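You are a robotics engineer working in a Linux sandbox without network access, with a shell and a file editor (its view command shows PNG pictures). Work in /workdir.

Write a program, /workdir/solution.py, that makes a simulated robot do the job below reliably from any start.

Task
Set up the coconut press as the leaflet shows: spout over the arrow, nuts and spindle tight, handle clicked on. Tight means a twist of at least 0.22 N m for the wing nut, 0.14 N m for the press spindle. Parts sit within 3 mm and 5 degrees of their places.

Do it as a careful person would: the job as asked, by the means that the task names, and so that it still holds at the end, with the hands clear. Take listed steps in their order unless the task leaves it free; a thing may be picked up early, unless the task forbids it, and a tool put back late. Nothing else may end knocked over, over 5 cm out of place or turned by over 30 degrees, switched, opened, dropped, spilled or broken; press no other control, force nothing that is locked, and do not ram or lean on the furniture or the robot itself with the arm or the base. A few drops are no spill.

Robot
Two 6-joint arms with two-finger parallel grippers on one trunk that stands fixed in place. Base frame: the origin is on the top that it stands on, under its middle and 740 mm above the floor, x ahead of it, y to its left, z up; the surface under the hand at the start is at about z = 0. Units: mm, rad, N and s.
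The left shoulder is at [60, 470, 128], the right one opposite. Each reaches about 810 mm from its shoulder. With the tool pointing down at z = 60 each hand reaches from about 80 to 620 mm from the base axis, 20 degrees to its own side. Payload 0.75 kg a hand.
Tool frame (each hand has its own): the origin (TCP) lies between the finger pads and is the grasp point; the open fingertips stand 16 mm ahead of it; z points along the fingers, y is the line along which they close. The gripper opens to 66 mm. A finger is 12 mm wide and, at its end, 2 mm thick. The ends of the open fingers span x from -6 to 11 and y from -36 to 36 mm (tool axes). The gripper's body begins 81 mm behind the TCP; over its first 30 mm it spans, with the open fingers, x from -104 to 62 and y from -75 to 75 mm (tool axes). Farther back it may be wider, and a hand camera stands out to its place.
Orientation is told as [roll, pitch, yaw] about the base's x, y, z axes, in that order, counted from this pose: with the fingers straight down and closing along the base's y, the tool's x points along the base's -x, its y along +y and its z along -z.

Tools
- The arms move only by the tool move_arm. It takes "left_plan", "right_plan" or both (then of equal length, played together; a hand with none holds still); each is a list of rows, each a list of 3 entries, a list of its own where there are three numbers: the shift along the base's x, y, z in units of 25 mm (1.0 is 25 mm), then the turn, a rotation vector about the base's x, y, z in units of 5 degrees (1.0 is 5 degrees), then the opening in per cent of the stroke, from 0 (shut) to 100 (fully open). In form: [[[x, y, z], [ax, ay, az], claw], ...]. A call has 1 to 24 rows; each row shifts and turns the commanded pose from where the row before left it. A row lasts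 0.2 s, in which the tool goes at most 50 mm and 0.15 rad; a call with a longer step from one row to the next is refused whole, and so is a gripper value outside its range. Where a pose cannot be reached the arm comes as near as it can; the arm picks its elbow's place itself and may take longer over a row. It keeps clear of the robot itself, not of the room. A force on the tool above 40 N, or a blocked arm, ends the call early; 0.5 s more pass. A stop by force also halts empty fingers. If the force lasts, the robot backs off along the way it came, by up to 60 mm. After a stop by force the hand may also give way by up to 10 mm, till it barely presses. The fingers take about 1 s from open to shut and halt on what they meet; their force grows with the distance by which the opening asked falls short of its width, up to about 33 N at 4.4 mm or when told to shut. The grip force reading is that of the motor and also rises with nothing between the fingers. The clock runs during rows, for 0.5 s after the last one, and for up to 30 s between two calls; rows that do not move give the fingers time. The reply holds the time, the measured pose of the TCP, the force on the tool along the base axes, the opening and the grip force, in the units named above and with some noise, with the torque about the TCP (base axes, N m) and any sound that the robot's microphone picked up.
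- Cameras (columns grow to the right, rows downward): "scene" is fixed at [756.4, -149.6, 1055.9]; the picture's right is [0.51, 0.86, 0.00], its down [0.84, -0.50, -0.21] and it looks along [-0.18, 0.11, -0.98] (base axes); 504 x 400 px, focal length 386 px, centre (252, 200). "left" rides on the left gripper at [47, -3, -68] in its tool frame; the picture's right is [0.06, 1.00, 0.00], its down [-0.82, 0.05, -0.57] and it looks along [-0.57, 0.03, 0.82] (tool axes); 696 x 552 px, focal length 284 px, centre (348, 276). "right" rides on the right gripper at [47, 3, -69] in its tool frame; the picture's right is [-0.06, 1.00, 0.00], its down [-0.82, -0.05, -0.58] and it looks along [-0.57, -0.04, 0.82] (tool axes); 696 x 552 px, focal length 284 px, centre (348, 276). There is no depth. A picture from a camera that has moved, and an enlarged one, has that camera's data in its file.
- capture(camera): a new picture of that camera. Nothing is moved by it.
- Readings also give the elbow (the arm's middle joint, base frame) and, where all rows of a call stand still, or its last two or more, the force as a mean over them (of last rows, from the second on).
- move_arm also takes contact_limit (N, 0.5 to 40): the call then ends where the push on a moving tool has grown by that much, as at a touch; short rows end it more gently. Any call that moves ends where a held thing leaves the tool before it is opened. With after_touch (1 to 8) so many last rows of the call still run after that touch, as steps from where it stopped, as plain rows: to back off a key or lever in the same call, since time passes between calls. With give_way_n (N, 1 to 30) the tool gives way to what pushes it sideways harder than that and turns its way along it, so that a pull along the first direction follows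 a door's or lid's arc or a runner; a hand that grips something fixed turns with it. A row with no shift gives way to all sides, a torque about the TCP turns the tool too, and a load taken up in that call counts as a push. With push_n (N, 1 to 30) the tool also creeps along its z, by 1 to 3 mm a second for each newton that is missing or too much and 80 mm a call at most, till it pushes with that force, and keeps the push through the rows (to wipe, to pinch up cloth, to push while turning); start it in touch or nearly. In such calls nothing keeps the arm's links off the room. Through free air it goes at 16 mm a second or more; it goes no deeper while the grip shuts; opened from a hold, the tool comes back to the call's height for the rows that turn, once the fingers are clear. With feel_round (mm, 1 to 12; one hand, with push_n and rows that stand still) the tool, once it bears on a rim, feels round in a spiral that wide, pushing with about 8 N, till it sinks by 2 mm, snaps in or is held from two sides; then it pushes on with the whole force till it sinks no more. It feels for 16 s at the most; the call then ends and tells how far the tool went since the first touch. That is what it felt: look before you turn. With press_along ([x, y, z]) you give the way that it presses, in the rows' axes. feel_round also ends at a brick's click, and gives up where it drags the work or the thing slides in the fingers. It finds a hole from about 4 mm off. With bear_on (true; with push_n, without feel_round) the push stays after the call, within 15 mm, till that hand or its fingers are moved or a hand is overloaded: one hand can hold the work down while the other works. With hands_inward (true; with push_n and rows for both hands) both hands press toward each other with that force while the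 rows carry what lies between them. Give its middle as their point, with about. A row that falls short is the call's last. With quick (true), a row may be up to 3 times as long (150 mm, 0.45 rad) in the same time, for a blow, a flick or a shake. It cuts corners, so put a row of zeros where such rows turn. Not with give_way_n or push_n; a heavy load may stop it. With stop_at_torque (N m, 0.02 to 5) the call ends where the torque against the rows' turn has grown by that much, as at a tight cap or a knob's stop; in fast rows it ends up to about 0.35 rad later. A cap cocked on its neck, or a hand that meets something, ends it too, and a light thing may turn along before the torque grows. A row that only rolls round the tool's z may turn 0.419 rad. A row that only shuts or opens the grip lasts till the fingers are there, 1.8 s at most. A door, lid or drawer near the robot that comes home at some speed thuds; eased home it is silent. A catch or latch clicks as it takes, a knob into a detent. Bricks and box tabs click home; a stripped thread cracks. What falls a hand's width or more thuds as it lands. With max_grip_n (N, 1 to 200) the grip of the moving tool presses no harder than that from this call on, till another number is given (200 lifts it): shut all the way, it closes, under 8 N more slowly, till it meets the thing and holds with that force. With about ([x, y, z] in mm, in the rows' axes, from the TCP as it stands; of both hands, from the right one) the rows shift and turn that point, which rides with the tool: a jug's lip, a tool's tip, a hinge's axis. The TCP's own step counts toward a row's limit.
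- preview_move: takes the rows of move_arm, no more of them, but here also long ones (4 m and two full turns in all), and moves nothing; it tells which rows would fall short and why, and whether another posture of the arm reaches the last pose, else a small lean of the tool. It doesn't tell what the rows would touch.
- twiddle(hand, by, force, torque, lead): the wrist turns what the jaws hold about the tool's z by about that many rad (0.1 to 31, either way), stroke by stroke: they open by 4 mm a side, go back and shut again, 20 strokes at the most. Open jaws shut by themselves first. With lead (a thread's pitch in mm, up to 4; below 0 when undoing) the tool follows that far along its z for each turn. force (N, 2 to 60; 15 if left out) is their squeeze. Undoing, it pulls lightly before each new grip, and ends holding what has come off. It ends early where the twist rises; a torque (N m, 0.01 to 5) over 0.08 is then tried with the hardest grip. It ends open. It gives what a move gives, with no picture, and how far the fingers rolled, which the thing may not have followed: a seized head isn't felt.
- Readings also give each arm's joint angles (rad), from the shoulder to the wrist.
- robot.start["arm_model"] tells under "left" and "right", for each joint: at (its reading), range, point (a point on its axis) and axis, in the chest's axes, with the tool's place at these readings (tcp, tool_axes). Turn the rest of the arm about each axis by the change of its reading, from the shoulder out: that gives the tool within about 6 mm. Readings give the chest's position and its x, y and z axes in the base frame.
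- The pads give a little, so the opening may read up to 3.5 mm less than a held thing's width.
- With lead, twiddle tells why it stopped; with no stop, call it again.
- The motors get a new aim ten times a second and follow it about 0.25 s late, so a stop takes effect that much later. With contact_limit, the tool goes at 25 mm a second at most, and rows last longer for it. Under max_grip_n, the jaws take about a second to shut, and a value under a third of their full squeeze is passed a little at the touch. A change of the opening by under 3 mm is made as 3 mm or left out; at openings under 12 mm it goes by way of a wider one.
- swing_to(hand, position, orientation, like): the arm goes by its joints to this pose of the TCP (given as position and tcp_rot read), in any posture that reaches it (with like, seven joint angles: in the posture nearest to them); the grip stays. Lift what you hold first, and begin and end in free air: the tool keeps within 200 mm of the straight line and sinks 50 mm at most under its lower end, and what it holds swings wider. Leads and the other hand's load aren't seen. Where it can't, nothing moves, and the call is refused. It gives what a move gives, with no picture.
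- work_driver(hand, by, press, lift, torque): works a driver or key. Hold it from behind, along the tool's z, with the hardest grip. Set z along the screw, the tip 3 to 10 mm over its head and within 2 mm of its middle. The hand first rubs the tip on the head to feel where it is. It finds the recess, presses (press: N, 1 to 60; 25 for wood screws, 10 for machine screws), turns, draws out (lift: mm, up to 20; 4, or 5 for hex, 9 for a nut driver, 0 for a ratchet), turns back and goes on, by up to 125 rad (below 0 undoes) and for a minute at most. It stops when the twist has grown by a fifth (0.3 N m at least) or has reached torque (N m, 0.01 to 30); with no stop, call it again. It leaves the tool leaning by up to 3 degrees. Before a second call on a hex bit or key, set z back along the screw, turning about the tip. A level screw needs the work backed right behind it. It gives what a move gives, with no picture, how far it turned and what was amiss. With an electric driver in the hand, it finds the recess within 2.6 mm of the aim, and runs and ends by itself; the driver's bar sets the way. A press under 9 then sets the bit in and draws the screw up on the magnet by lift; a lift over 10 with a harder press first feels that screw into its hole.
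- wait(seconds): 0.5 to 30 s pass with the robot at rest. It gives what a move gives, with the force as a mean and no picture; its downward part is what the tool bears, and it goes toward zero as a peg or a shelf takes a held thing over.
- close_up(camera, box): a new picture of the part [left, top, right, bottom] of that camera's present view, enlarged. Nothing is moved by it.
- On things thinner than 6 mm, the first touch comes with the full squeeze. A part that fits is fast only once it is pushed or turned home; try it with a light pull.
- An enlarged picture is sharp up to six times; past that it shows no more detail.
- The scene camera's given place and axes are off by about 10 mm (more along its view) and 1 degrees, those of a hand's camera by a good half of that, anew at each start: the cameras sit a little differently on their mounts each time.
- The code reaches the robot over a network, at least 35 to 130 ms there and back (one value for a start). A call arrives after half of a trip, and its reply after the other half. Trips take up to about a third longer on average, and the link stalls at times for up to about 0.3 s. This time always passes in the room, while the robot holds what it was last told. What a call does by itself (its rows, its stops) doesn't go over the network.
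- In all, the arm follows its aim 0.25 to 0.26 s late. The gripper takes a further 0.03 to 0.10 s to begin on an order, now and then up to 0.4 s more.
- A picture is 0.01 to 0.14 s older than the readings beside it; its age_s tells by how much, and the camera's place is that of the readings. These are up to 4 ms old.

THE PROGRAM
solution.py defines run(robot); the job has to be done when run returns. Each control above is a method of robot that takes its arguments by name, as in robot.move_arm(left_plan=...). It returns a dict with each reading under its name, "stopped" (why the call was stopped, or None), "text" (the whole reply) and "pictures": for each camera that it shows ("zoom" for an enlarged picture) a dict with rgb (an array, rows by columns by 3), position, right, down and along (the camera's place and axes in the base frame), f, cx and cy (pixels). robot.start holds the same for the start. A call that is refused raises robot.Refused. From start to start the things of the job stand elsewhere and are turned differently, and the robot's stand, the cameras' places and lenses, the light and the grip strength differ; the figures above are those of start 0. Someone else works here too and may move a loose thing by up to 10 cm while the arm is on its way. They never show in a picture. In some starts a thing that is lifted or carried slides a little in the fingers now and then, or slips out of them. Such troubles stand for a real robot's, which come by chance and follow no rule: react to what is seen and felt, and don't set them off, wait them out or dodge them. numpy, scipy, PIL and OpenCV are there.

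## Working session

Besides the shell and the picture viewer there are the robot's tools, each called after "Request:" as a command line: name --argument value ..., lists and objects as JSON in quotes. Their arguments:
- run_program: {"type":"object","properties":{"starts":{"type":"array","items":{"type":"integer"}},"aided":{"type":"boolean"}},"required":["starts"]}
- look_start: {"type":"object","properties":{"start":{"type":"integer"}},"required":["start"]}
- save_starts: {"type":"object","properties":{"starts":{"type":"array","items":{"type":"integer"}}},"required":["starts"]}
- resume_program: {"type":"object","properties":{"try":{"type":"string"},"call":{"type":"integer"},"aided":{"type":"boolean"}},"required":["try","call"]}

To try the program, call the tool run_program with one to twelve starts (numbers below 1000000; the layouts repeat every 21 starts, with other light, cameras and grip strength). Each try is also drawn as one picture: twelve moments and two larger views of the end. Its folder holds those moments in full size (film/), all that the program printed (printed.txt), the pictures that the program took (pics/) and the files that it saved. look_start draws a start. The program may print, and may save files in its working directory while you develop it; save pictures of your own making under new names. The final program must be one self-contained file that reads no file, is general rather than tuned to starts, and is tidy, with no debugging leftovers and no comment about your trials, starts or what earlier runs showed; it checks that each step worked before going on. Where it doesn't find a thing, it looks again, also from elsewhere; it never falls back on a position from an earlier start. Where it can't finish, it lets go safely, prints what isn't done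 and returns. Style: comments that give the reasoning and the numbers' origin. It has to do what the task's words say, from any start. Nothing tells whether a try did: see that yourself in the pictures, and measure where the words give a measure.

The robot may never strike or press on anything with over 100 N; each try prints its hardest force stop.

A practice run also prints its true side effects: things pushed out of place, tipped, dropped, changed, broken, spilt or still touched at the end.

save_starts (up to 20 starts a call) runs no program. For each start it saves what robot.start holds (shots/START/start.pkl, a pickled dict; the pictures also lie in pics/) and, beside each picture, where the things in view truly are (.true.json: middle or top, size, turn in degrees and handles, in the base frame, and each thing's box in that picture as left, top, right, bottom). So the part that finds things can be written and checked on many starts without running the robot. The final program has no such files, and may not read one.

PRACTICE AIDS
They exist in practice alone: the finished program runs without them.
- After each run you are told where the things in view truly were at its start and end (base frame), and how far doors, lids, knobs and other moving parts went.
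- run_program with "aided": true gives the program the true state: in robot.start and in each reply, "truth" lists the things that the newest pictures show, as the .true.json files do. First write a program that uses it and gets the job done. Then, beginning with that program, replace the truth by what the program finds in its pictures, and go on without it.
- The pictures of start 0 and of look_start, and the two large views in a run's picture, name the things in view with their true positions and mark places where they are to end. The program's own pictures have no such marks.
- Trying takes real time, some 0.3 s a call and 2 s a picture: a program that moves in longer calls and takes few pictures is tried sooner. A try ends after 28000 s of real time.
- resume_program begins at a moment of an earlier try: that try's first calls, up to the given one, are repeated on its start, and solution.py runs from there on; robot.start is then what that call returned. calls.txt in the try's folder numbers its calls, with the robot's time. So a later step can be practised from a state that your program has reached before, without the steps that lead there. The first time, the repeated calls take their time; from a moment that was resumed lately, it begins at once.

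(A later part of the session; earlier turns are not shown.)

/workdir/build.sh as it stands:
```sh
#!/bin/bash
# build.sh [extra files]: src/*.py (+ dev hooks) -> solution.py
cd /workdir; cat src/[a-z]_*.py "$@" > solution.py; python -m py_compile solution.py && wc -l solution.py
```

```bash
cd /workdir && cat src/i_press.py
```

```text
# ---------------------------------------------------------------- the press

# The pitches were counted in close-ups. A wing nut looks the same after half a turn, the
# spindle's square after a quarter, so each stroke ends as the last one began.
NUT_THREAD = Thread(1.25, .22, np.pi, 17, (17, 60 * DEG, 24))  # the fingers' edges push the wings, like a fork
SPINDLE_THREAD = Thread(3., .14, np.pi / 2, 64, (86, 0, 0))  # the pads clamp the square


class Job(Handler):
    def workplace(self):
        """Where both hands reach the press: as near to the leaflet as it goes.

        Midway between the shoulders neither hand stands upright over the spindle; 25 mm to one
        side one nearly does. The left side is better, since the rack is there.
        """
        leaflet = self.leaflet.pose()
        others = [thing for thing in self.things if thing.found and thing not in (self.base, self.leaflet)]
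        places = []
        for y in range(-40, 60, 5):
            T = leaflet @ shift((y - leaflet[1, 3]) / leaflet[1, 0], -80)
            T = shift(*T[:2, 3]) @ spin(2, yaw_of(self.base.pose()) + wrap(yaw_of(T) - yaw_of(self.base.pose()), np.pi))
            room = min(apart(self.base.shape, T, thing.shape, thing.pose()) for thing in others)
            places.append((min(abs(T[1, 3] - 25), abs(T[1, 3] + 25) + 20) + 10 * max(10 - room, 0), T))
        return min(places, key=lambda place: place[0])[1]

    def post_grasp(self, arm, goal):
        """A grasp low on the arm's post, in the base's frame, that works from here to the goal.

        A post that is dragged along the pads creeps, at worst out of the tips, so a pad should push it.
        """
        x = POST_X * np.sign(self.base.pose()[1, 0] * arm.links.shoulder[1])
        here, there = Room(self, arm), Room(self, arm, {self.base: goal})
        grasps = [((z - 45) / 30 + abs(lean - 45) / 40, shift(x, 0, z) @ pointing(yaw * DEG, lean * DEG) @ shift(-3))
                  for z in (45, 55, 65, 75, 85) for lean in (20, 30, 40, 50, 60) for yaw in range(0, 360, 15)]
        drag, choices = -unit((inv(self.base.pose()) @ goal)[:2, 3]), []
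        for cost, G in grasps:
            outward = unit(G[:2, 2]) @ drag
            choices.append((cost + 2 * abs(outward) + 3 * max(outward, 0) + there.strain([goal @ G]),
                            [self.base.pose() @ G @ shift(z=z) for z in (0, -30, -60)], G))
        choices = [c for c in choices if c[0] < np.inf and there.clearance(arm.angles(goal @ c[2]), 40) > 7]
        best = here.best(choices, 40)
        if not best:
            raise Trouble(f'the {arm.side} hand cannot get at its post')
        return best[1]

    def together(self, aims):
        """Plays one aim for each arm at the same time."""
        n = max(len(arm.dense([aim], 12.)) for arm, aim in zip(self.arms, aims))
        reply = self.robot.move_arm(**{arm.side + '_plan': arm.rows(np.linspace(arm.aim, aim, n + 1)[1:])
                                       for arm, aim in zip(self.arms, aims)})
        for arm in self.arms:
            arm.take_reply(reply)
        if reply['stopped']:
            raise Trouble(f"the arms were {reply['stopped']}")

    def slide_base(self, goal):
        """Each hand pulls at its post, the harder the farther it is behind."""
        start = self.base.pose()
        grasps = [inv(start) @ arm.pose() for arm in self.arms]
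        n = 1 + int(norm((goal - start)[:3, 3]) / 15)
        pulls = [5 * unit((goal - start)[:3, 3]) for _ in self.arms]  # it slides at about 15 N in all
        for k in range(1, n + 4):
            wanted = [between(start, goal, min(k / n, 1)) @ G for G in grasps]
            self.together([arm.lead([arm.angles(T)])[0] + arm.give(pull)
                           for arm, T, pull in zip(self.arms, wanted, pulls)])
            behind = np.array([(T - arm.pose())[:3, 3] * (1, 1, 0) for arm, T in zip(self.arms, wanted)])
            # The posts keep their distance, so an error in it must not make the arms fight.
            across = unit((wanted[0] - wanted[1])[:3, 3] * (1, 1, 0))
            behind -= np.outer((behind - behind.mean(0)) @ across, across)
            if k >= n and max(norm(behind, axis=1)) < 4:
                break
            for pull, way in zip(pulls, behind):
                pull += np.clip(.15 * way, -2, 2)
        self.together([arm.links.q + arm.sag for arm in self.arms])
        left, right = (apply(arm.pose() @ inv(G), (G[0, 3], 0, 0)) for arm, G in zip(self.arms, grasps))
        across = (left - right) * np.sign(grasps[0][0, 3])
        self.base.put(None, shift(*(left + right)[:2] / 2) @ spin(2, np.arctan2(across[1], across[0])),
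                      spread(.05, 3., 5., .1))

    def fetch_base(self):
        """Slides the base to where the hands can work on it from above."""
        base = self.base
        if not base.found:
            self.find(base)
        goal = self.workplace()
        if norm((goal - base.pose())[:3, 3]) < 12:
            return
        grasps = [self.post_grasp(arm, goal) for arm in self.arms]
        try:
            for arm, G in zip(self.arms, grasps):
                arm.grip(40)
                self.travel(arm, base.pose() @ G @ shift(z=-60))
            for arm, G in zip(self.arms, grasps):
                if not self.look(arm, base):
                    raise Trouble('the base is not where it was')
                arm.line(base.pose() @ G)
                arm.settle(base.pose() @ G, within=(2., 2., 1.5, 3.))
            for arm in self.arms:
                arm.grip(0)
                if abs(arm.gap - 14) > 3:
                    raise Trouble(f'the {arm.side} hand missed its post')
            self.slide_base(goal)
            for arm in self.arms:
                arm.grip(40)
                arm.line(arm.pose() @ shift(z=-60))
            if not any([self.look(arm, base) for arm in self.arms]):
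                raise Trouble('the base is not where it was pulled to')
        except Trouble:
            base.found = False
            raise
        self.park(*self.arms)

    def upright(self, arm, thing, z, pad, stroke=0., turn=0., slack=.2):
        """The most upright tool pose with its point pad at the height z of the thing's axis.

        The fingers close at turn from the thing's x, and the wrist is rolled back for a stroke.
        Less slack saves lean, but the straighter elbow makes the hand's height unsteady.
        """
        point = apply(thing.pose(), (0, 0, z))
        away = spin(2, np.arctan2(*(point - arm.links.shoulder)[1::-1]))
        for lean in np.arange(0, 30) * DEG:
            poses = [shift(*point) @ away @ spin(1, -lean) @ inv(away) @ S
                     @ pointing(yaw_of(thing.pose()) + np.pi / 2 + turn) @ inv(shift(*pad))
                     for S in twins(thing.period)]
            T = min(poses, key=lambda T: (arm.angles(T)[5] + stroke / 2 + .3) % (2 * np.pi))
            if arm.slack(arm.angles(T)) > slack:
                return T
        raise Trouble(f'the {arm.side} hand cannot get over the {thing.name}')

    def see_seated(self, camera, thing, doubt=spread(1., 4., .5, 1.)):
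        """Sees how the thing stands against its seat; doubt: how it may have moved since the last look."""
        thing.loosen(doubt)
        picture = self.shoot(camera, thing.skin(), 25)
        self.observe_turn(camera, picture, thing)
        if not self.observe(camera, picture, thing, moved=spread(4., 15., 3., 3.)):
            thing.found = False
            raise Trouble(f'the {thing.name} is not where it was put')
        self.observe_turn(camera, picture, thing)
        for mark in thing.seat.marks:
            self.observe(camera, picture, mark, least=.5)

    def centre(self, bundle):
        """The bundle bounces aside as it lands; shut fingertips on its top drag it back to the middle."""
        seat = bundle.seat
        top = shift(*apply(seat.pose(), (0, 0, BUNDLE_HIGH)))
        poses = [(abs(lean - 20) / 40, top @ pointing(yaw * DEG, lean * DEG) @ shift(-11, 0, -17.5))
                 for yaw in range(0, 360, 15) for lean in (10, 20, 30)]
        for arm in sorted(self.arms, key=lambda arm: norm((arm.pose() - top)[:3, 3])):
            best = Room(self, arm, {bundle: None}, alone=True).best([(c, lifted(T, 0, 45), T) for c, T in poses], 0)
            if best:
                break
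        else:
            raise Trouble('neither hand gets into the basket')
        self.park(self.other(arm))
        self.travel(arm, shift(z=45) @ best[1])
        for attempt in range(8):
            arm.grip(OPEN)
            # Only its top shows, which tells little of its tilt and height; a flat foot settles these.
            bundle.put(seat.parent, seat.place, spread(.1, 1., 3., .3))
            if not self.look(arm, bundle, *seat.marks, margin=25, least=.3):
                bundle.found = False
                raise Trouble('the bundle does not lie in the basket')
            way = ((seat.pose() + self.basket.pose()) / 2 - bundle.pose())[:3, 3] * (1, 1, 0)
            if norm(way) < .8 + .12 * attempt or attempt == 7:
                return
            arm.grip(0)
            # Dragged by its middle it would tip, so the fingers come down 11 mm behind that.
            arm.drag(shift(*-way - 11 * unit(way)) @ best[1], way)
            arm.line(shift(z=45) @ arm.pose(), 8., free=False)

    def tighten(self, arm, thing, thread):
        """Turns on in small steps till the twist is there. False if it isn't within a third of a turn.

        The reading holds the wrist's friction, which wanders by up to 0.07 N m; hence 0.12 are
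        added. A weak grip may be forced open before that; the bare twist then has to do.
        """
        z, turn, gap = thread.lock
        T = self.upright(arm, thing, z, (3, 0, 8), 2., turn)
        arm.line(T, 8.)
        arm.settle(T, within=(1.5, 3., 1., 1.2))
        arm.grip(gap)
        gaps, twists = [arm.gap], []
        while arm.gap > SHUT and len(twists) < 40:
            arm.roll(.05)
            gaps.append(arm.gap)
            twists.append(arm.twist - np.median(arm.drags))
            if max(twists) > thread.tight + (.03 if arm.gap > min(gaps) + 1.5 else .12):
                arm.relax()
                return True
        return False

    def stroke(self, arm, thing, torque):
        """Grips the thing, turns it on and lets go. False if the twist grew by torque on the way."""
        seat, thread, width = thing.seat, thing.seat.thread, HOLDS[thing.name].width
        arm.grip(width - 8)
        if abs(arm.gap - width) > 4:
            thing.found = False
            raise Trouble(f'the fingers missed the {thing.name}')
        # Till the thread has taken, a light push keeps the thing on it.
        push = {'push_n': 3} if seat.miss(thing)[3] > seat.release - 1 else {}
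        start = arm.links.q[5]
        free = arm.roll(thread.stroke / 2 - arm.aim[5], .25, stop_at_torque=torque, **push)
        if free and not push:
            arm.drags.append(arm.twist)
        turned = arm.links.q[5] - start
        thing.move(spin(2, -turned) @ shift(z=-thread.pitch * turned / (2 * np.pi)))
        if push:
            self.see_seated(arm.camera, thing, spread(2., 4., 1.5, 1.5))
            if not self.sits(thing):  # it would fall if it were let go
                thing.hand_to(arm.tool)
                arm.held, arm.width, arm.opening = thing, width, width + 9
                raise Trouble(f'the {thing.name} has come off its thread')
        arm.grip(width + 9, then=arm.rolled(-thread.stroke) if free else ())
        return free

    def screw(self, thing):
        """Runs the thing down, stroke by stroke, till it binds on its seat, and tightens it."""
        def ready():
            return self.upright(arm, thing, thread.grip, (0, 0, 8), thread.stroke, slack=.08)

        seat, thread, opening = thing.seat, thing.seat.thread, HOLDS[thing.name].width + 9
        arm = self.nearest(thing.pose()[:3, 3])
        self.park(self.other(arm))
        arm.grip(opening, max_grip_n=200)
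        self.travel(arm, arm.raised(ready() @ shift(z=-30), 0))
        arm.anchor()
        bound = False
        for number in range(int(seat.release / thread.pitch * 2 * np.pi / thread.stroke) + 8):
            if number % 4 == 0 or bound:
                self.see_seated(arm.camera, thing)
            low = seat.miss(thing)[3] < 2  # any higher, it is the fingers that bind
            if bound and low:
                tight = self.tighten(arm, thing, thread)
                arm.grip(opening)
                self.see_seated(arm.camera, thing)
                if tight:
                    return self.back_off(arm)
            if number == 0 or bound:
                arm.line(ready(), 8.)
            arm.settle(ready(), within=(1.5, 3., 1.2, 1.5))
            bound = not self.stroke(arm, thing, .6 * thread.tight if low else .18)
        raise Trouble(f'the {thing.name} does not come tight')

    def click(self, thing):
        """Presses the handle home with a fingertip either side of the square, till the snap is heard."""
        def fast():
            sounds = self.left.sounds, self.right.sounds
            return sum(s.count('snap') - s.count('pop') for s in sounds) > 0

        def ready():
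            return self.upright(arm, thing, 20, (4, 0, 16))

        arm = self.nearest(thing.pose()[:3, 3])
        if not fast():
            self.park(self.other(arm))
            arm.grip(18)
            self.travel(arm, arm.raised(ready() @ shift(z=-21), 0))
            self.see_seated(arm.camera, thing)
            arm.line(ready(), 8.)
            arm.settle(ready(), within=(2., 3., 1., 1.5))
            for force in (20, 25, 30):  # push fits take up to 25 N
                if not fast():
                    arm.press(force, 24)
            self.back_off(arm)
        if not fast():
            raise Trouble('the handle did not click')

    def sits(self, thing):
        """Whether the thing is in its seat, with a margin on the task's 3 mm and 5 degrees.

        What is screwed or clicked on only has to stand on its thread or square, and the bundle to be
        in the basket: it is centred afterwards, and the plate's height tells that it lies flat.
        """
        seat = thing.seat
        tilt, yaw, offset, height = seat.miss(thing)
        if thing is self.bundle:
            return tilt < 15 and offset < 15 and height < 10
        if thing is self.handle:
            return tilt < 8 and abs(yaw) < 4 and offset < 3 and -4 < height < seat.release + 2.5
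        if seat.thread:
            return tilt < 3.5 and offset < 2.2 and -4 < height < seat.release + 2.5
        return tilt < 3 and abs(yaw) < 3.5 and offset < 2.4 and abs(height) < 2.2

    def seated(self, thing):
        """Like sits; but a thing that is there and seems not to sit first gets a look from the best side."""
        place = thing.pose()[:3, 3]
        if thing.at_seat(place) and not self.sits(thing):
            arm = self.nearest(place)
            self.park(self.other(arm))
            if self.watch(arm, thing, thing.seat.marks):
                self.see_seated(arm.camera, thing)
        return self.sits(thing)

    def mount(self, thing):
        if not thing.found:
            self.find(thing)
        if thing is self.pan:
            self.see_spout()
        if not self.seated(thing):
            arm = self.bring(thing)
            if thing is not self.bundle:
                self.see_seated(arm.camera, thing, spread(0, 0, 0, 0))
            if thing is self.pan:
                self.see_spout()
            if not self.seated(thing):
                raise Trouble(f'the {thing.name} does not sit right')
        thing.hand_to(thing.seat.parent)
        if thing is self.bundle:
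            self.centre(thing)
        elif thing.seat.thread:
            self.screw(thing)
        elif thing is self.handle:
            self.click(thing)

    def check(self):
        """Takes the hands clear and sees that the spout and the handle, which a knock could shift, are in place."""
        for thing in (self.pan, self.handle):
            self.park(*self.arms)
            self.scene.loosen(spread(.1, .1, 2., 2.))  # the base may have crept since that camera saw it
            self.see_seated(self.scene, thing, spread(.5, 1., .5, .5))
            if not self.seated(thing):
                raise Trouble(f'the {thing.name} has left its place')
        self.park(*self.arms)

    def seats(self, arrow):
        """Each part with its seat, as the leaflet shows it; the sizes are those of the shapes."""
        base, pan, basket, beam, spindle = self.base, self.pan, self.basket, self.beam, self.spindle
        floor = BASE_TOP + PAN_FLOOR
        studs = [shift(side * POST_X * np.sign(base.pose()[1, 0]), 0, SHOULDER_Z + BEAM_HIGH) for side in (-1, 1)]
        return [
            (pan, Seat([base], shift(z=BASE_TOP) @ spin(2, arrow), 2 * np.pi, 4.8, 150, (1., 1., .6))),
            (basket, Seat([base, pan], shift(z=floor), 0, 5.5, 148, (1., 10., .6))),
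            (self.bundle, Seat([base, basket, pan], shift(z=floor), 0, 70, 148, (2., 10., .8), 37, 'drop')),
            (self.plate, Seat([base, basket, pan], shift(z=floor + BUNDLE_HIGH), 0, 15, 95, (1., 10., .5))),
            (beam, Seat([base], shift(z=SHOULDER_Z), np.pi, 27, 42, (.7, .3, .5), way='feel')),
            # A nut sinks 1.2 mm onto the stud's tip before its thread takes.
            *[(nut, Seat([base, beam], stud, 0, 9, 24, (1., 10., .7), 7.8, thread=NUT_THREAD))
              for nut, stud in zip(self.nuts, studs)],
            (spindle, Seat([beam, base], shift(z=-18.5), 0, 42.5, 52, (1., 10., .7), 11.5, thread=SPINDLE_THREAD)),
            # The handle's catch bears it 2 mm over the collar.
            (self.handle, Seat([spindle, beam], shift(z=74), np.pi / 2, 14, 26, (1., 1.5, .7), 2))]

    def persist(self, step, *arguments):
        """Does a step, and after a mishap tries again."""
        for attempt in range(5):
            try:
                if attempt:
                    self.recover()
                return step(*arguments)
            except (Trouble, self.robot.Refused) as trouble:
                print(f'Mishap: {trouble}.')
                last = trouble
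        raise Trouble(last)

    def prepare(self):
        """Finds all things, calibrates the arms, fetches the base and gives each part its seat."""
        self.persist(self.survey)
        for arm in self.arms:
            self.persist(self.calibrate, arm)
        for thing in self.things:
            if not thing.found:
                self.persist(self.find, thing)
        self.persist(self.fetch_base)
        for thing, seat in self.seats(self.persist(self.arrow_turn)):
            thing.seat = seat

    def give_up(self):
        try:
            self.persist(self.recover)
        except Trouble:
            print('The hands could not be taken clear.')
            for arm in self.arms:
                arm.grip(OPEN)


def run(robot):
    job = Job(robot)
    left = [job.pan, job.basket, job.bundle, job.plate, job.beam, *job.nuts, job.spindle, job.handle]
    try:
        job.prepare()
        while left:
            job.persist(job.mount, left[0])
            left.pop(0)
        job.persist(job.check)
        print('The press is set up.')
    except Trouble as trouble:
        print(f"Gave up: {trouble}. Not done: {', '.join([thing.name for thing in left] + ['the last check'])}.")
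        job.give_up()
```

```bash
cd /workdir && cat dev/tw.py; cat dev/hook.py; cat src/e_arm.py
```

```text
import glob,re,sys
rows=[]
for d in sorted(sum([glob.glob(f'runs/{r}_*') for r in sys.argv[1:]],[])):
    txt=open(d+'/printed.txt').read(); txt=re.sub(r'\s*\[\d+\] STOPPED[^\n]*\n(?= -?\d)',' ',txt); L=txt.split('\n')
    for i,l in enumerate(L):
        if 'tighten' in l:
            drag=float(re.search(r'drag (-?[\d.]+)',l)[1]); tw=[float(a) for a,b in re.findall(r'(-?\d\.\d\d)/([\d.]+)',l)]
            pre=[x for x in L[:i] if 'SEATED' in x][-1]; post=[x for x in L[i:] if 'SEATED' in x]
            if not post or 'TRUE' not in post[0] or 'TRUE' not in pre: continue
            y=lambda s:float(re.search(r'TRUE.*yaw (-?[\d.]+)',s)[1])
            rows.append(('spindle' in pre,d[5:],drag,y(pre),y(post[0]),tw))
for sp,d,drag,a,b,tw in sorted(rows):
    turned=(a-b+20)%(90 if sp else 180)-20
    k=next((k for k,t in enumerate(tw) if t>.17),0)
    print('S' if sp else 'N',d.replace('_start','/'),f'drag {drag:.2f} end {(b+90)%180-90:4.0f} mod30 {(b+4)%30-4:3.0f} turned {turned:3.0f}',' '.join(f'{t*100:.0f}' for t in tw[k:]))

# ======== development hooks
import pickle, os, time, base64, zlib, traceback
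np.set_printoptions(precision=1,suppress=True,linewidth=200)
NAMES=dict(base='coconut press base',leaflet='coconut press leaflet',board='press parts board',rack='press parts rack',pan='drip pan',basket='pierced basket',plate='pressing plate',bundle='grated coconut bundle',beam='cross beam',handle='red press handle',spindle='press spindle'); NAMES['wing nut']='wing nut'
OFF=dict(pan=(0,-14.5,13),leaflet=(0,96.5,133),base=(0,0,80),board=(0,0,5),rack=(0,0,14.5),basket=(0,0,35),plate=(0,0,18),bundle=(0,0,27.5),beam=(0,0,12),handle=(0,0,8),spindle=(0,0,44)); OFF['wing nut']=(0,0,11)
class Proxy:
    def __init__(s,r,n=0): s.r=r; s.n=n; s.start=r.start; s.Refused=r.Refused; s.truth=r.start.get('truth'); s.trace=open('trace.txt','w')
    def __getattr__(s,name):
        def call(**kw):
            o=getattr(s.r,name)(**kw); s.n+=1; s.kind=(name,len(kw.get('left_plan') or kw.get('right_plan') or ()),'push_n' in kw)
            if 'left_position' in o: s.last=o
            if o.get('truth'): s.truth=o['truth']
            if o.get('stopped'): print(f'   [{s.n}] STOPPED',o['stopped'][:170])
            if 'out of reach' in o.get('text',''): print(f'   [{s.n}] OUT OF REACH')
            t=o.get('text','')
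            for line in t.split('\n'):
                if 'sound' in line.lower() or 'heard' in line.lower() or 'microphone' in line.lower(): print(f'   [{s.n}]',line[:160])
            if name=='move_arm':
                for h in('left','right'):
                    if h+'_plan' in kw: s.trace.write(f"{s.n} {h} rows {len(kw[h+'_plan'])} p {np.array(o[h+'_position'])} f {np.array(o[h+'_ft_force'])} tq {o[h+'_torque']} gap {o[h+'_finger_gap']} {o[h+'_finger_force']}\n")
                s.trace.flush()
            return o
        return call
def terr(job,thing):
    l=[t for t in job.robot.truth or [] if t['name']==NAMES[thing.name]]
    if not l: return ''
    c=apply(thing.pose(),OFF[thing.name]); t=min(l,key=lambda t:norm(c-t['centre']))
    return f" err {c-t['centre']} yaw {wrap(yaw_of(thing.pose())-t['yaw']*DEG,thing.period)/DEG if thing.period else 0:.1f} tilt {tilt_of(thing.pose())/DEG:.1f}/{t['tilt']}"
def dump(job,name):
    M=job.known.members; ix=lambda m:None if m is None else [k for k,x in enumerate(M) if x is m][0]
    D=dict(n=job.robot.n,start=job.start0,cov=job.known.covariance,members=[dict(parent=ix(m.parent),**{k:v for k,v in vars(m).items() if k not in('known','parent','shape','wide','slot','seat')}) for m in M],
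           arms=[dict(held=ix(a.held),**{k:v for k,v in vars(a).items() if k in('claw','width','opening','sag','aim','gap','force','twist','sounds','drags')}) for a in job.arms],extra={k:v for k,v in vars(job).items() if isinstance(v,(int,float,str,np.ndarray))})
    pickle.dump(D,open(f'ck_{name}.pkl','wb')); print(f"== {name} done at call {job.robot.n}, sim {job.robot.last['time']:.0f}s real {time.time()-T0:.0f}s",flush=True)
def load(robot,D):
    class R: start=D['start']
    job=Job(R); job.start0=D['start']; job.robot=Proxy(robot,globals().get('AT') or D['n']); M=job.known.members; job.known.covariance=D['cov']
    for m,d in zip(M,D['members']):
        vars(m).update(d); m.parent=None if d['parent'] is None else M[d['parent']]
    for a,d in zip(job.arms,D['arms']):
        vars(a).update(d); a.held=None if d['held'] is None else M[d['held']]; a.robot=job.robot
    vars(job).update(D['extra'])
    if hasattr(job,'arrow'):
        for t,s in job.seats(job.arrow): t.seat=s
    return job
_shoot=Bench.shoot
def shoot(self,camera,*a,**k):
    p=_shoot(self,camera,*a,**k); p.n=self.robot.n; p.im=p.rgb[:,:,::-1].copy()
    if KEEP:
        M=self.known.members
        pickle.dump(dict(rgb=cv2.imencode('.png',p.rgb)[1],f=p.f,centre=p.centre,read=p.read,cam=camera.name,campose=camera.pose(),things=[(t.name,t.found,t.pose(),self.known.doubt(t,camera)) for t in self.things],arms=[(x.pose(),x.gap,x.links.q) for x in self.arms],truth=self.robot.truth),open(f'p{p.n:04d}.pkl','wb'))
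    return p
Bench.shoot=shoot
def _dots(im,uv,col):
    for u in uv: cv2.circle(im,(int(round(u[0]*16)),int(round(u[1]*16))),14,col,-1,cv2.LINE_AA,4)
_find=Matcher.find
def find(self,*a,**k):
    global LAST; LAST=_find(self,*a,**k); return LAST
Matcher.find=find
_observe=Bench.observe
def observe(self,camera,picture,thing,*a,**k):
    ex=inv(camera.pose())@thing.pose(); m=self.matcher(camera,picture,thing)
    ok=_observe(self,camera,picture,thing,*a,**k); x=numbers(inv(ex)@LAST[1]); uv=m.visible(LAST[1],7)[1]
    if not(ok and LAST[0]>.55 and norm(x[3:])<1.5 and not VERBOSE): print(f'   [{picture.n}] {camera.name} sees {thing.name} {LAST[0]:.2f} n{len(uv)} {"" if ok else "NO "}moved {x[:3]/DEG} {x[3:]}'+terr(self,thing))
    _dots(picture.im,uv,(0,255,0) if ok else (0,0,255)); cv2.imwrite(f'o{picture.n:04d}.jpg',picture.im); return ok
Bench.observe=observe
_search=Bench.search
def search(self,thing,*a,**k):
    ok=_search(self,thing,*a,**k)
    if not ok or VERBOSE: print('   search',thing.name,ok,thing.pose()[:3,3],terr(self,thing) if ok else '')
    return ok
Bench.search=search
def wrap_method(cls,name,before=None,after=None):
    f=getattr(cls,name)
    def g(self,*a,**k):
        if before: before(self,*a,**k)
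        r=f(self,*a,**k)
        if after: after(self,r,*a,**k)
        return r
    setattr(cls,name,g)
SEAT=None
def fm(seat,t): return 'tilt %.1f yaw %.1f off %.1f h %.1f'%seat.miss(t)+f' xy {(inv(seat.pose())@t.pose())[:2,3]}'
def tmiss(j,t):
    l=[x for x in j.robot.truth or [] if x['name']==NAMES[t.name]]; b=[x for x in j.robot.truth or [] if x['name']==NAMES['base']]
    if not l or not b: return ''
    x=min(l,key=lambda x:norm(t.pose()[:3,3]-x['centre'])); return f" TRUE rel {np.subtract(x['centre'],b[0]['centre'])+(0,0,80)} yaw {x['yaw']-b[0]['yaw']} tilt {x['tilt']}"
def _lower(j,arm,seat):
    global SEAT; SEAT=seat
    if not seat.marks: print('   to free place',seat.pose()[:3,3])
wrap_method(Handler,'lower',_lower)
def _take(j,t,arm,G,*k):
    global SEAT; SEAT=None; print(f'[{j.robot.n}] take {t.name} {arm.side} lean {np.arctan2(-G[2,0],-G[2,2])/DEG:.0f}/{np.arcsin(G[2,1])/DEG:.0f} at {t.pose()[:3,3]}')
wrap_method(Handler,'approach',_take)
wrap_method(Handler,'take',None,lambda j,r,t,arm,*k:print('   gap',arm.gap,j.robot.last[arm.side+'_finger_force']))
wrap_method(Handler,'see_held',None,lambda j,r,arm,eye,*a,**k:SEAT and print(f'   [{j.robot.n}] {eye.side[0]} {fm(SEAT,arm.held)} f {j.robot.last[arm.side+"_ft_force"]}'))
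wrap_method(Job,'see_seated',None,lambda j,r,cam,t,*d:print(f'   [{j.robot.n}] SEATED {t.name} {fm(t.seat,t)}{tmiss(j,t)}'))
wrap_method(Job,'tighten',lambda j,arm,t,th:print(f'   [{j.robot.n}] tighten drag {np.median(arm.drags):.2f}:',end=''),lambda j,r,arm,*a:print(f' -> {r} lean {180-tilt_of(arm.pose())/DEG:.0f}'))
wrap_method(Arm,'roll',None,lambda a,r,angle,*x,**k:print(f' {a.twist:.2f}/{a.gap}',end='') if angle==.05 else (not r or VERBOSE) and print(f'   stroke {r} q5 {a.links.q[5]:.2f} twist {a.twist:.2f} gap {a.gap}'))
wrap_method(Arm,'press',None,lambda a,r,F,*x,**k:print(f'   [{a.robot.n}] pressed {F} {k}'))
wrap_method(Looker,'find',lambda j,t:print(f'[{j.robot.n}] find {t.name}'),lambda j,r,t:print('   found',t.pose()[:3,3],terr(j,t)))
wrap_method(Handler,'recover',lambda j:print(f'[{j.robot.n}] recover'))
wrap_method(Job,'fetch_base',lambda j:print(f'[{j.robot.n}] fetch_base'),lambda j,r:print('   base at',j.base.pose()[:3,3],terr(j,j.base)))
_arrow=Looker.arrow_turn
def arrow_turn(j): j.arrow=float(_arrow(j)); return j.arrow
Looker.arrow_turn=arrow_turn
wrap_method(Arm,'drag',lambda a,T,way:print(f'   drag {way[:2]}'+tmiss(JOB,JOB.bundle)))
wrap_method(Job,'centre',None,lambda j,r,t:print('   centred',fm(t.seat,t),tmiss(j,t)))
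def standard(job,upto=99):
    if CK:
        for a in job.arms:
            if not a.held: a.anchor()
    if not hasattr(job,'arrow'):
        job.prepare(); job.done=0; print('arrow',job.arrow); dump(job,'0prep')
    for k,(thing,seat) in enumerate(job.seats(job.arrow)):
        if k<job.done or k>=upto: continue
        job.persist(job.mount,thing); job.done=k+1; dump(job,f"{k+1}{thing.name.split()[-1]}")
    if upto>=9: job.persist(job.check); print('ALL DONE')
script=standard
KEEP=True; VERBOSE=False; CK=None; T0=time.time()
def run(robot):
    if CK: job=load(robot,pickle.loads(zlib.decompress(base64.b64decode(CK))))
    else:
        job=Job(Proxy(robot)); job.start0={k:v for k,v in robot.start.items() if k!='truth'}
        job.start0['pictures']={c:{**p,'rgb':np.zeros_like(p['rgb'])} for c,p in robot.start['pictures'].items()}
    global JOB; JOB=job
    try: script(job)
    except Exception:
        traceback.print_exc(file=__import__('sys').stdout); dump(job,'fail')
    print(' '*4000)
JLOG=[]
_tr=Arm.take_reply
def take_reply(a,reply):
    _tr(a,reply)
    if hasattr(a,'aim') and hasattr(a.robot,'n'):
        JLOG.append(dict(n=a.robot.n,side=a.side,kind=a.robot.kind,aim=a.aim.copy(),q=a.links.q.copy(),sag=a.sag.copy(),f=reply[a.side+'_ft_force'],t=reply[a.side+'_torque'],held=a.held and a.held.name,gap=a.gap,stopped=a.stopped,time=reply['time']))
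        if len(JLOG)%10==0: pickle.dump(JLOG,open('jlog.pkl','wb'))
Arm.take_reply=take_reply
_match=Matcher.match
def match(self,T):
    global LASTM; LASTM=_match(self,T); return LASTM
Matcher.match=match
_views=Looker.views
def views(j,thing,margin):
    for c,p in _views(j,thing,margin):
        print(f'   [{p.n}] view of {thing.name} by {c.name}'); yield c,p
        if thing is j.pan: s=LASTM[1][LASTM[0][:,1]<-53]; print(f'   spout NOT seen n {len(s)} score {s.sum()/(len(s)+20):.2f}')
Looker.views=views
def _sp(j,r): s=LASTM[1][LASTM[0][:,1]<-53]; print(f'   spout seen n {len(s)} score {s.sum()/(len(s)+20):.2f}',terr(j,j.pan),fm(j.pan.seat,j.pan))
wrap_method(Looker,'see_spout',None,_sp)
# ---------------------------------------------------------------- the arms

OPEN, SHUT = 65.9, .3  # as the gap reads; the thinnest wall, the pan's, reads 0.9
# How far each joint's aim has to lead before friction lets it move; from sweeps in small steps.
FRICTION = np.array([6.5, 14., 5., 3., 3., 7.]) * 1e-3
# How far the aims lie from the readings under the arm's own weight; posture and load change that by up to 0.035.
SAG = np.array([0., -18., -11., 0., -2., 0.]) * 1e-3
# The joints' stiffness in N mm per rad; from how far the tool gives under a known push.
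STIFFNESS = np.array([45., 265., 227., 10., 37., 10.]) * 1e3
# What the joint offsets don't explain of the tool's true pose; it changes along the way.
STRAY = spread(.2, .2, .7, .7)


def reading(reply, side):
    axes = Rotation.from_euler('xyz', reply[side + '_tcp_rot']).as_matrix() @ np.diag([-1., 1., -1.])
    return frame(axes, reply[side + '_position'])


class Camera(Body):
    def __init__(self, known, name, parent, place, covariance, picture):
        super().__init__(known, parent, place, covariance)
        self.name, self.nominal, self.wide = name, place, picture


class Arm:
    """Moves the true tool, as the filter knows it, against friction and sag."""

    def __init__(self, robot, side, known):
        self.robot, self.side, start = robot, side, robot.start
        self.stand = Body(known, None, np.eye(4), spread(.25, .25, 5., 4.))
        self.links = Linkage(known, self.stand, start['arm_model'][side], np.array(start['chest position']))
        self.tool = Body(known, self.links, np.eye(4), STRAY)
        picture = Picture(start['pictures'][side])
        self.camera = Camera(known, side, self.tool, inv(reading(start, side)) @ picture.read,
                             spread(.4, .4, 4., 6.), picture)
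        self.held, self.width, self.opening = None, 0., OPEN  # a thing, its width in the grip, the gap that frees it
        self.claw, self.sounds = 100., ''
        self.drags = [.1]  # the twist that the wrist's friction alone gives, as read in free strokes
        self.take_reply(start)
        self.sag, self.aim = SAG, self.links.q + SAG

    def take_pose(self, T):
        step = numbers(inv(self.links.tool(self.links.q)) @ T)
        self.links.q = self.links.angles(T)
        way = norm(step[3:]) + 200 * norm(step[:3])
        if way > .5:
            keep = np.exp(-way / 250)
            self.tool.place = motion(keep * numbers(self.tool.place))
            # The second term is the step of the joints' encoders.
            self.tool.loosen((1 - keep ** 2) * STRAY + spread(.04, .04, .25, .25), keep)

    def take_reply(self, reply):
        self.take_pose(reading(reply, self.side))
        self.gap = reply[self.side + '_finger_gap']
        self.twist = -np.array(reply[self.side + '_torque']) @ self.links.tool(self.links.q)[:3, 2]
        self.stopped = reply.get('stopped') or ('out of reach' in reply.get('text', '') and 'out of reach')
        self.sounds += str(reply.get('heard', ''))

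    def pose(self):
        return self.tool.pose()

    def angles(self, T):
        """The readings at which the true tool stands at T."""
        return self.links.angles(inv(self.stand.pose()) @ T @ inv(self.tool.place)) - self.links.offsets

    def pose_at(self, q):
        return self.stand.pose() @ self.links.tool(q + self.links.offsets) @ self.tool.place

    def carrying(self, T):
        """The tool's pose that brings the held thing to T."""
        return T @ inv(self.held.place)

    def slack(self, q):
        """The least that any joint has left, in rad: to its limit, a straight elbow or wrist, or the trunk."""
        (low, high), (upper, fore, _) = self.links.limits.T, self.links.lengths
        ahead = np.cos(q[0]) * (upper * np.sin(q[1]) + fore * np.sin(q[1] + q[2]))
        above = upper * np.cos(q[1]) + fore * np.cos(q[1] + q[2])
        # The trunk lies behind and below the shoulders, and the robot won't let a wrist come near it.
        trunk = (np.hypot(max(ahead, 0), max(above, 0)) - 90) / fore
        return min((q - low).min(), (high - q).min(), q[2] - .2, q[4] - .25, trunk)

    def raised(self, T, z):
        """The pose T lifted to at least the height z, and drawn toward the shoulder till it is in reach."""
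        T = shift(z=max(z - T[2, 3], 0)) @ T
        wrist = apply(T, (0, 0, -self.links.lengths[2])) - apply(self.stand.pose(), self.links.shoulder)
        over = norm(wrist[:2]) - np.sqrt(max((self.links.lengths[:2].sum() - 10) ** 2 - wrist[2] ** 2, 0))
        return shift(*-unit(wrist[:2]) * max(over, 0)) @ T

    def rows(self, aims):
        rows = []
        for aim in aims:
            A, B = self.links.tool(self.aim), self.links.tool(aim)
            turn = A[:3, :3] @ numbers(inv(A) @ B)[:3]
            rows.append([((B - A)[:3, 3] / 25).tolist(), (turn / (5 * DEG)).tolist(), self.claw])
            self.aim = aim
        return rows

    def dense(self, aims, pace):
        """The aims with more between them, so that no row is longer than pace mm or 0.14 rad."""
        dense = []
        for a, b in zip([self.aim, *aims], aims):
            n = 1
            while True:
                path = np.linspace(a, b, n + 1)
                tools = [self.links.tool(q) for q in path]
                steps = np.array([numbers(inv(A) @ B) for A, B in zip(tools, tools[1:])])
                over = max(norm(steps[:, 3:], axis=1).max() / pace, norm(steps[:, :3], axis=1).max() / .14)
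                if over <= 1:
                    break
                n = max(n + 1, int(n * over))
            dense += list(path[1:])
        return dense

    def play(self, aims, pace=30., **options):
        return self.send(self.dense(aims, pace), **options)

    def send(self, aims, **options):
        """Sends a row for each aim. True if all of them ran."""
        for k in range(0, len(aims), 24):
            self.take_reply(self.robot.move_arm(**{self.side + '_plan': self.rows(aims[k:k + 24])}, **options))
            if self.stopped or 'push_n' in options:
                self.anchor()
            if self.stopped:
                return False
        return True

    def lead(self, path):
        """The aims that make the joints follow a path of readings."""
        path = np.array(path)
        rate = np.diff(path, axis=0, prepend=[self.links.q]) * len(path)
        return path + self.sag + FRICTION * np.clip(rate / .002, -1, 1)

    def give(self, force):
        """How far the aims have to lie beyond the readings for the tool to press with this force."""
        return self.links.twists().T @ np.r_[np.cross(self.pose()[:3, 3], force), force] / STIFFNESS

    def follow(self, path, pace=30., free=True):
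        """Goes through a path of readings. In free air the miss at the end mends the sag."""
        aims = self.lead(path)
        if not self.play(aims, pace):
            raise Trouble(f'the {self.side} arm was {self.stopped}')
        if free:
            driven = np.abs(aims[-1] - path[-1] - self.sag) > .9 * FRICTION
            mended = self.sag + driven * np.clip(.7 * (path[-1] - self.links.q), -.02, .02)
            self.sag = np.clip(mended, SAG - .05, SAG + .05)  # any more would be a touch, not sag

    def straight(self, goal, start=None):
        """The readings along a straight line; the last joint never takes the short way through its stop."""
        start = self.pose() if start is None else start
        step, roll = numbers(inv(start) @ goal), self.angles(goal)[5] - self.angles(start)[5]
        n = 1 + int(max(norm(step[3:]) / 15, norm(step[:3]) / .1))
        return [self.angles(between(start, goal @ spin(2, -roll), part) @ spin(2, part * roll))
                for part in np.arange(1, n + 1) / n]

    def line(self, goal, pace=15., free=True):
        self.follow(self.straight(goal), pace, free)

    def settle(self, goal, body=None, within=(1., 1.5, 1., 2.), tries=8):
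        """Brings the tool, or a body that it holds, to the goal. within: tilt, yaw (deg), level, height (mm).

        A joint that moves lands about 0.002 rad off, so each step moves only those joints that
        gain more than that; for the last millimetre these are mostly the wrist's.
        """
        body, scale = body or self.tool, np.sqrt(np.diag(spread(*within)))
        for attempt in range(tries + 1):
            at = body.pose()
            miss = np.r_[at[:3, :3] @ numbers(inv(at) @ goal)[:3], (goal - at)[:3, 3]] / scale
            worst = max(norm(miss[:2]), abs(miss[2]), norm(miss[3:5]), abs(miss[5]))
            if worst <= 1 or attempt == tries:
                return worst <= 1
            J = adjoint(shift(*-at[:3, 3])) @ self.links.twists() / scale[:, None]
            steps = []
            for choice in range(1, 64):
                moving = (choice >> np.arange(6)) % 2
                step = np.linalg.lstsq(J * moving, miss, rcond=None)[0] * moving
                steps.append((norm(J @ step - miss) ** 2 + norm(J * moving * .002) ** 2, step))
            step = min(steps, key=lambda s: s[0])[1]
            self.follow([self.links.q + step / max(np.abs(step).max() / .15, 1)])

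    def anchor(self):
        """Aims at where the arm stands. Rows only add to the aim, so it drifts, and a stop leaves it unknown."""
        self.sag, self.aim = SAG, self.links.q + SAG  # the mended sag holds that drift
        T = self.links.tool(self.aim)
        orientation = Rotation.from_matrix(T[:3, :3] @ np.diag([-1., 1., -1.])).as_euler('xyz')
        try:
            reply = self.robot.swing_to(hand=self.side, position=T[:3, 3].tolist(), orientation=orientation.tolist())
            self.take_reply(reply | {'stopped': self.stopped})
        except self.robot.Refused:
            self.aim = self.links.q.copy()  # what the robot says it aims at after a stop

    def press(self, force, rows, **options):
        """Has the robot press down for so many rows."""
        self.send([self.aim] * rows, push_n=force, press_along=[0, 0, -1], **options)

    def drag(self, T, way):
        """Comes down to touch at T and moves on by way. With the aim 4 mm too low, it presses with about 3 N."""
        self.line(shift(z=16) @ T, 8.)
        for z in (16, 5, 1.5):
            self.settle(shift(z=z) @ T, within=(2., 3., 2., 1.))
        start, lead = self.pose(), (T[2, 3] - 4 - self.pose()[2, 3]) * UP
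        for _ in range(16):
            self.line(shift(*lead) @ start, 3., free=False)
            miss = (way + (start - self.pose())[:3, 3]) * (1, 1, 0)
            if miss @ unit(way) < .4:
                break
            lead += .6 * miss + .5 * unit(way)
        self.relax()

    def rolled(self, angle, step=.4):
        """The aims that turn the last joint alone, by step for each row."""
        return list(self.aim + np.outer(np.linspace(0, angle, 2 + int(abs(angle) / step))[1:], np.eye(6)[5]))

    def roll(self, angle, step=.4, **options):
        return self.send(self.rolled(angle, step), **options)

    def relax(self):
        """Takes the load off the tool, so that it doesn't spring when the fingers open."""
        self.play([self.links.q + self.sag])

    def grip(self, gap, then=(), **options):
        """Opens or shuts the fingers, and then goes through these aims."""
        self.claw = float(np.clip(100 * gap / OPEN, 0, 100))
        self.send([self.aim, *then], **options)

    def solids(self, q=None, gap=None):
        """The fingers, the hand and the two links with their poses."""
        q = self.links.q if q is None else q
        frames = [self.stand.pose() @ F for F in self.links.frames(q + self.links.offsets)]
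        fingers, T = finger_shape(round(self.gap if gap is None else gap, 1)), frames[-1] @ self.tool.place
        return [(fingers, T), (HAND, T), (LINK, frames[1]), (LINK, frames[2])]


def pointing(yaw, lean=0.):
    """A tool pose at the origin: fingers down and turned by yaw, their tips leaning ahead by lean.

    The lean is about the line along which they close, so the pads stay upright; the hand's
    camera is on the low side.
    """
    return spin(2, yaw) @ spin(1, np.pi - lean)
```

```bash
cd /workdir && python dev/tw.py 070 071 | cut -c1-150
```

```text
N 070/1001 drag 0.07 end  -75 mod30  15 turned   5 26 39 47
N 070/1001 drag 0.08 end   89 mod30  -1 turned   1 34 53
N 070/1003 drag 0.07 end  -75 mod30  15 turned   2 39 58
N 070/1003 drag 0.10 end  -61 mod30  -1 turned   1 31 48
N 070/1004 drag 0.08 end  -84 mod30   6 turned   6 29 33 45
N 070/1004 drag 0.08 end  -72 mod30  18 turned   3 39 48
N 070/1005 drag 0.09 end  -87 mod30   3 turned   6 28 36 44
N 070/1005 drag 0.10 end  -58 mod30   2 turned   8 30 37 43 50
N 070/1006 drag 0.07 end  -69 mod30  21 turned   4 31 44
N 070/1006 drag 0.08 end  -71 mod30  19 turned   1 50
N 070/1008 drag 0.08 end   88 mod30  -2 turned   8 27 37 40 45
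N 070/1008 drag 0.11 end  -74 mod30  16 turned   3 36 48
N 070/1009 drag 0.07 end  -71 mod30  19 turned   6 39 40 54
N 070/1009 drag 0.08 end  -72 mod30  18 turned   6 18 33 34 45
N 070/1010 drag 0.08 end  -88 mod30   2 turned   6 37 43
N 070/1010 drag 0.10 end  -59 mod30   1 turned   2 52
N 070/1011 drag 0.08 end  -72 mod30  18 turned   7 34 35 45
N 070/1011 drag 0.10 end  -57 mod30   3 turned  12 22 28 30 36 43 47
N 070/1012 drag 0.08 end  -75 mod30  15 turned   7 18 30 41 45
N 070/1012 drag 0.08 end  -57 mod30   3 turned   2 39 44
N 070/1013 drag 0.07 end  -68 mod30  22 turned   5 30 38 41
N 070/1013 drag 0.10 end  -59 mod30   1 turned   3 38 51
N 071/1002 drag 0.08 end  -56 mod30   4 turned   3 36 47
N 071/1002 drag 0.09 end  -82 mod30   8 turned  10 41 24 68
N 071/1014 drag 0.08 end  -90 mod30   0 turned   4 42 47
N 071/1014 drag 0.10 end  -60 mod30   0 turned   4 41 48
N 071/1015 drag 0.06 end  -87 mod30   3 turned   6 27 38 42
N 071/1015 drag 0.10 end  -70 mod30  20 turned   6 35 43 49
N 071/1016 drag 0.09 end  -56 mod30   4 turned   3 37 45
N 071/1016 drag 0.10 end  -73 mod30  17 turned   8 29 38 41 47
N 071/1017 drag 0.07 end  -77 mod30  13 turned  14 29 38 40 47
N 071/1017 drag 0.09 end  -78 mod30  12 turned   1 44
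N 071/1018 drag 0.07 end  -72 mod30  18 turned  12 24 28 30 36 45
N 071/1018 drag 0.08 end   61 mod30   1 turned   5 20 37 40 45
N 071/1019 drag 0.08 end  -56 mod30   4 turned   7 33 39 50
N 071/1019 drag 0.09 end  -71 mod30  19 turned   7 28 42 45
N 071/1020 drag 0.08 end  -64 mod30  -4 turned   2 32 45
N 071/1020 drag 0.10 end  -78 mod30  12 turned  12 24 10 8 8 46
N 071/1021 drag 0.09 end   89 mod30  -1 turned   5 19 36 44
N 071/1021 drag 0.09 end  -72 mod30  18 turned   3 31 45
N 071/1023 drag 0.08 end  -64 mod30  -4 turned  10 19 5 4 8 46
N 071/1023 drag 0.09 end  -90 mod30   0 turned   7 35 37 50
N 071/1032 drag 0.08 end  -85 mod30   5 turned   6 21 34 35 44
N 071/1032 drag 0.10 end  -58 mod30   2 turned   4 38 48
N 071/1044 drag 0.06 end  -72 mod30  18 turned   7 28 33 44
N 071/1044 drag 0.10 end  -60 mod30   0 turned   7 36 43 49
S 070/1001 drag 0.07 end  -30 mod30   0 turned  14 21 26 28 30 29 45
S 070/1003 drag 0.09 end  -90 mod30   0 turned  17 19 24 29 28 28 33 47
S 070/1004 drag 0.08 end  -60 mod30   0 turned  17 23 22 31 27 30 30 46
S 070/1005 drag 0.07 end  -70 mod30  20 turned   6 30 28 34
S 070/1006 drag 0.08 end  -64 mod30  -4 turned  19 20 20 21 28 33 30 32 44
S 070/1008 drag 0.08 end   89 mod30  -1 turned  16 25 30 20 27 31 32 50
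S 070/1009 drag 0.08 end  -62 mod30  -2 turned  18 24 27 29 32 30 31 32 45
S 070/1010 drag 0.09 end  -61 mod30  -1 turned  15 23 25 31 29 32 36
S 070/1011 drag 0.09 end  -90 mod30   0 turned  17 22 20 26 27 27 31 38
S 070/1012 drag 0.07 end  -15 mod30  15 turned  16 23 22 29 29 30 29 49
S 070/1013 drag 0.08 end   12 mod30  12 turned  10 26 32 30 31 48
S 071/1002 drag 0.08 end  -89 mod30   1 turned  19 21 22 28 32 26 31 32 40
S 071/1014 drag 0.10 end  -76 mod30  14 turned  13 27 30 31 33 33 54
S 071/1015 drag 0.08 end   85 mod30  25 turned  18 22 24 25 29 32 31 29 48
S 071/1016 drag 0.09 end   -2 mod30  -2 turned  12 35 32 32 28 44
S 071/1017 drag 0.09 end  -60 mod30   0 turned  17 21 28 26 27 29 30 47
S 071/1018 drag 0.07 end  -29 mod30   1 turned  15 20 22 21 28 29 34
S 071/1019 drag 0.08 end  -29 mod30   1 turned  14 21 25 28 30 30 46
S 071/1020 drag 0.07 end  -27 mod30   3 turned  14 18 22 27 27 29 33
S 071/1021 drag 0.08 end  -33 mod30  -3 turned  18 24 23 24 28 32 31 41
S 071/1023 drag 0.09 end   75 mod30  15 turned  15 24 27 30 29 30 39
S 071/1032 drag 0.07 end  -90 mod30   0 turned  13 26 28 32 28 25 42
S 071/1044 drag 0.10 end   88 mod30  -2 turned  11 27 33 30 29 50
```

```bash
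cd /workdir && awk 'length>120' src/*.py; ./build.sh && cp solution.py tmp/solution_072.py && cp -r src tmp/src_072 && grep -nE "open\(|pickle|truth|TODO|debug|imwrite" solution.py
```

```text
2207 solution.py
```

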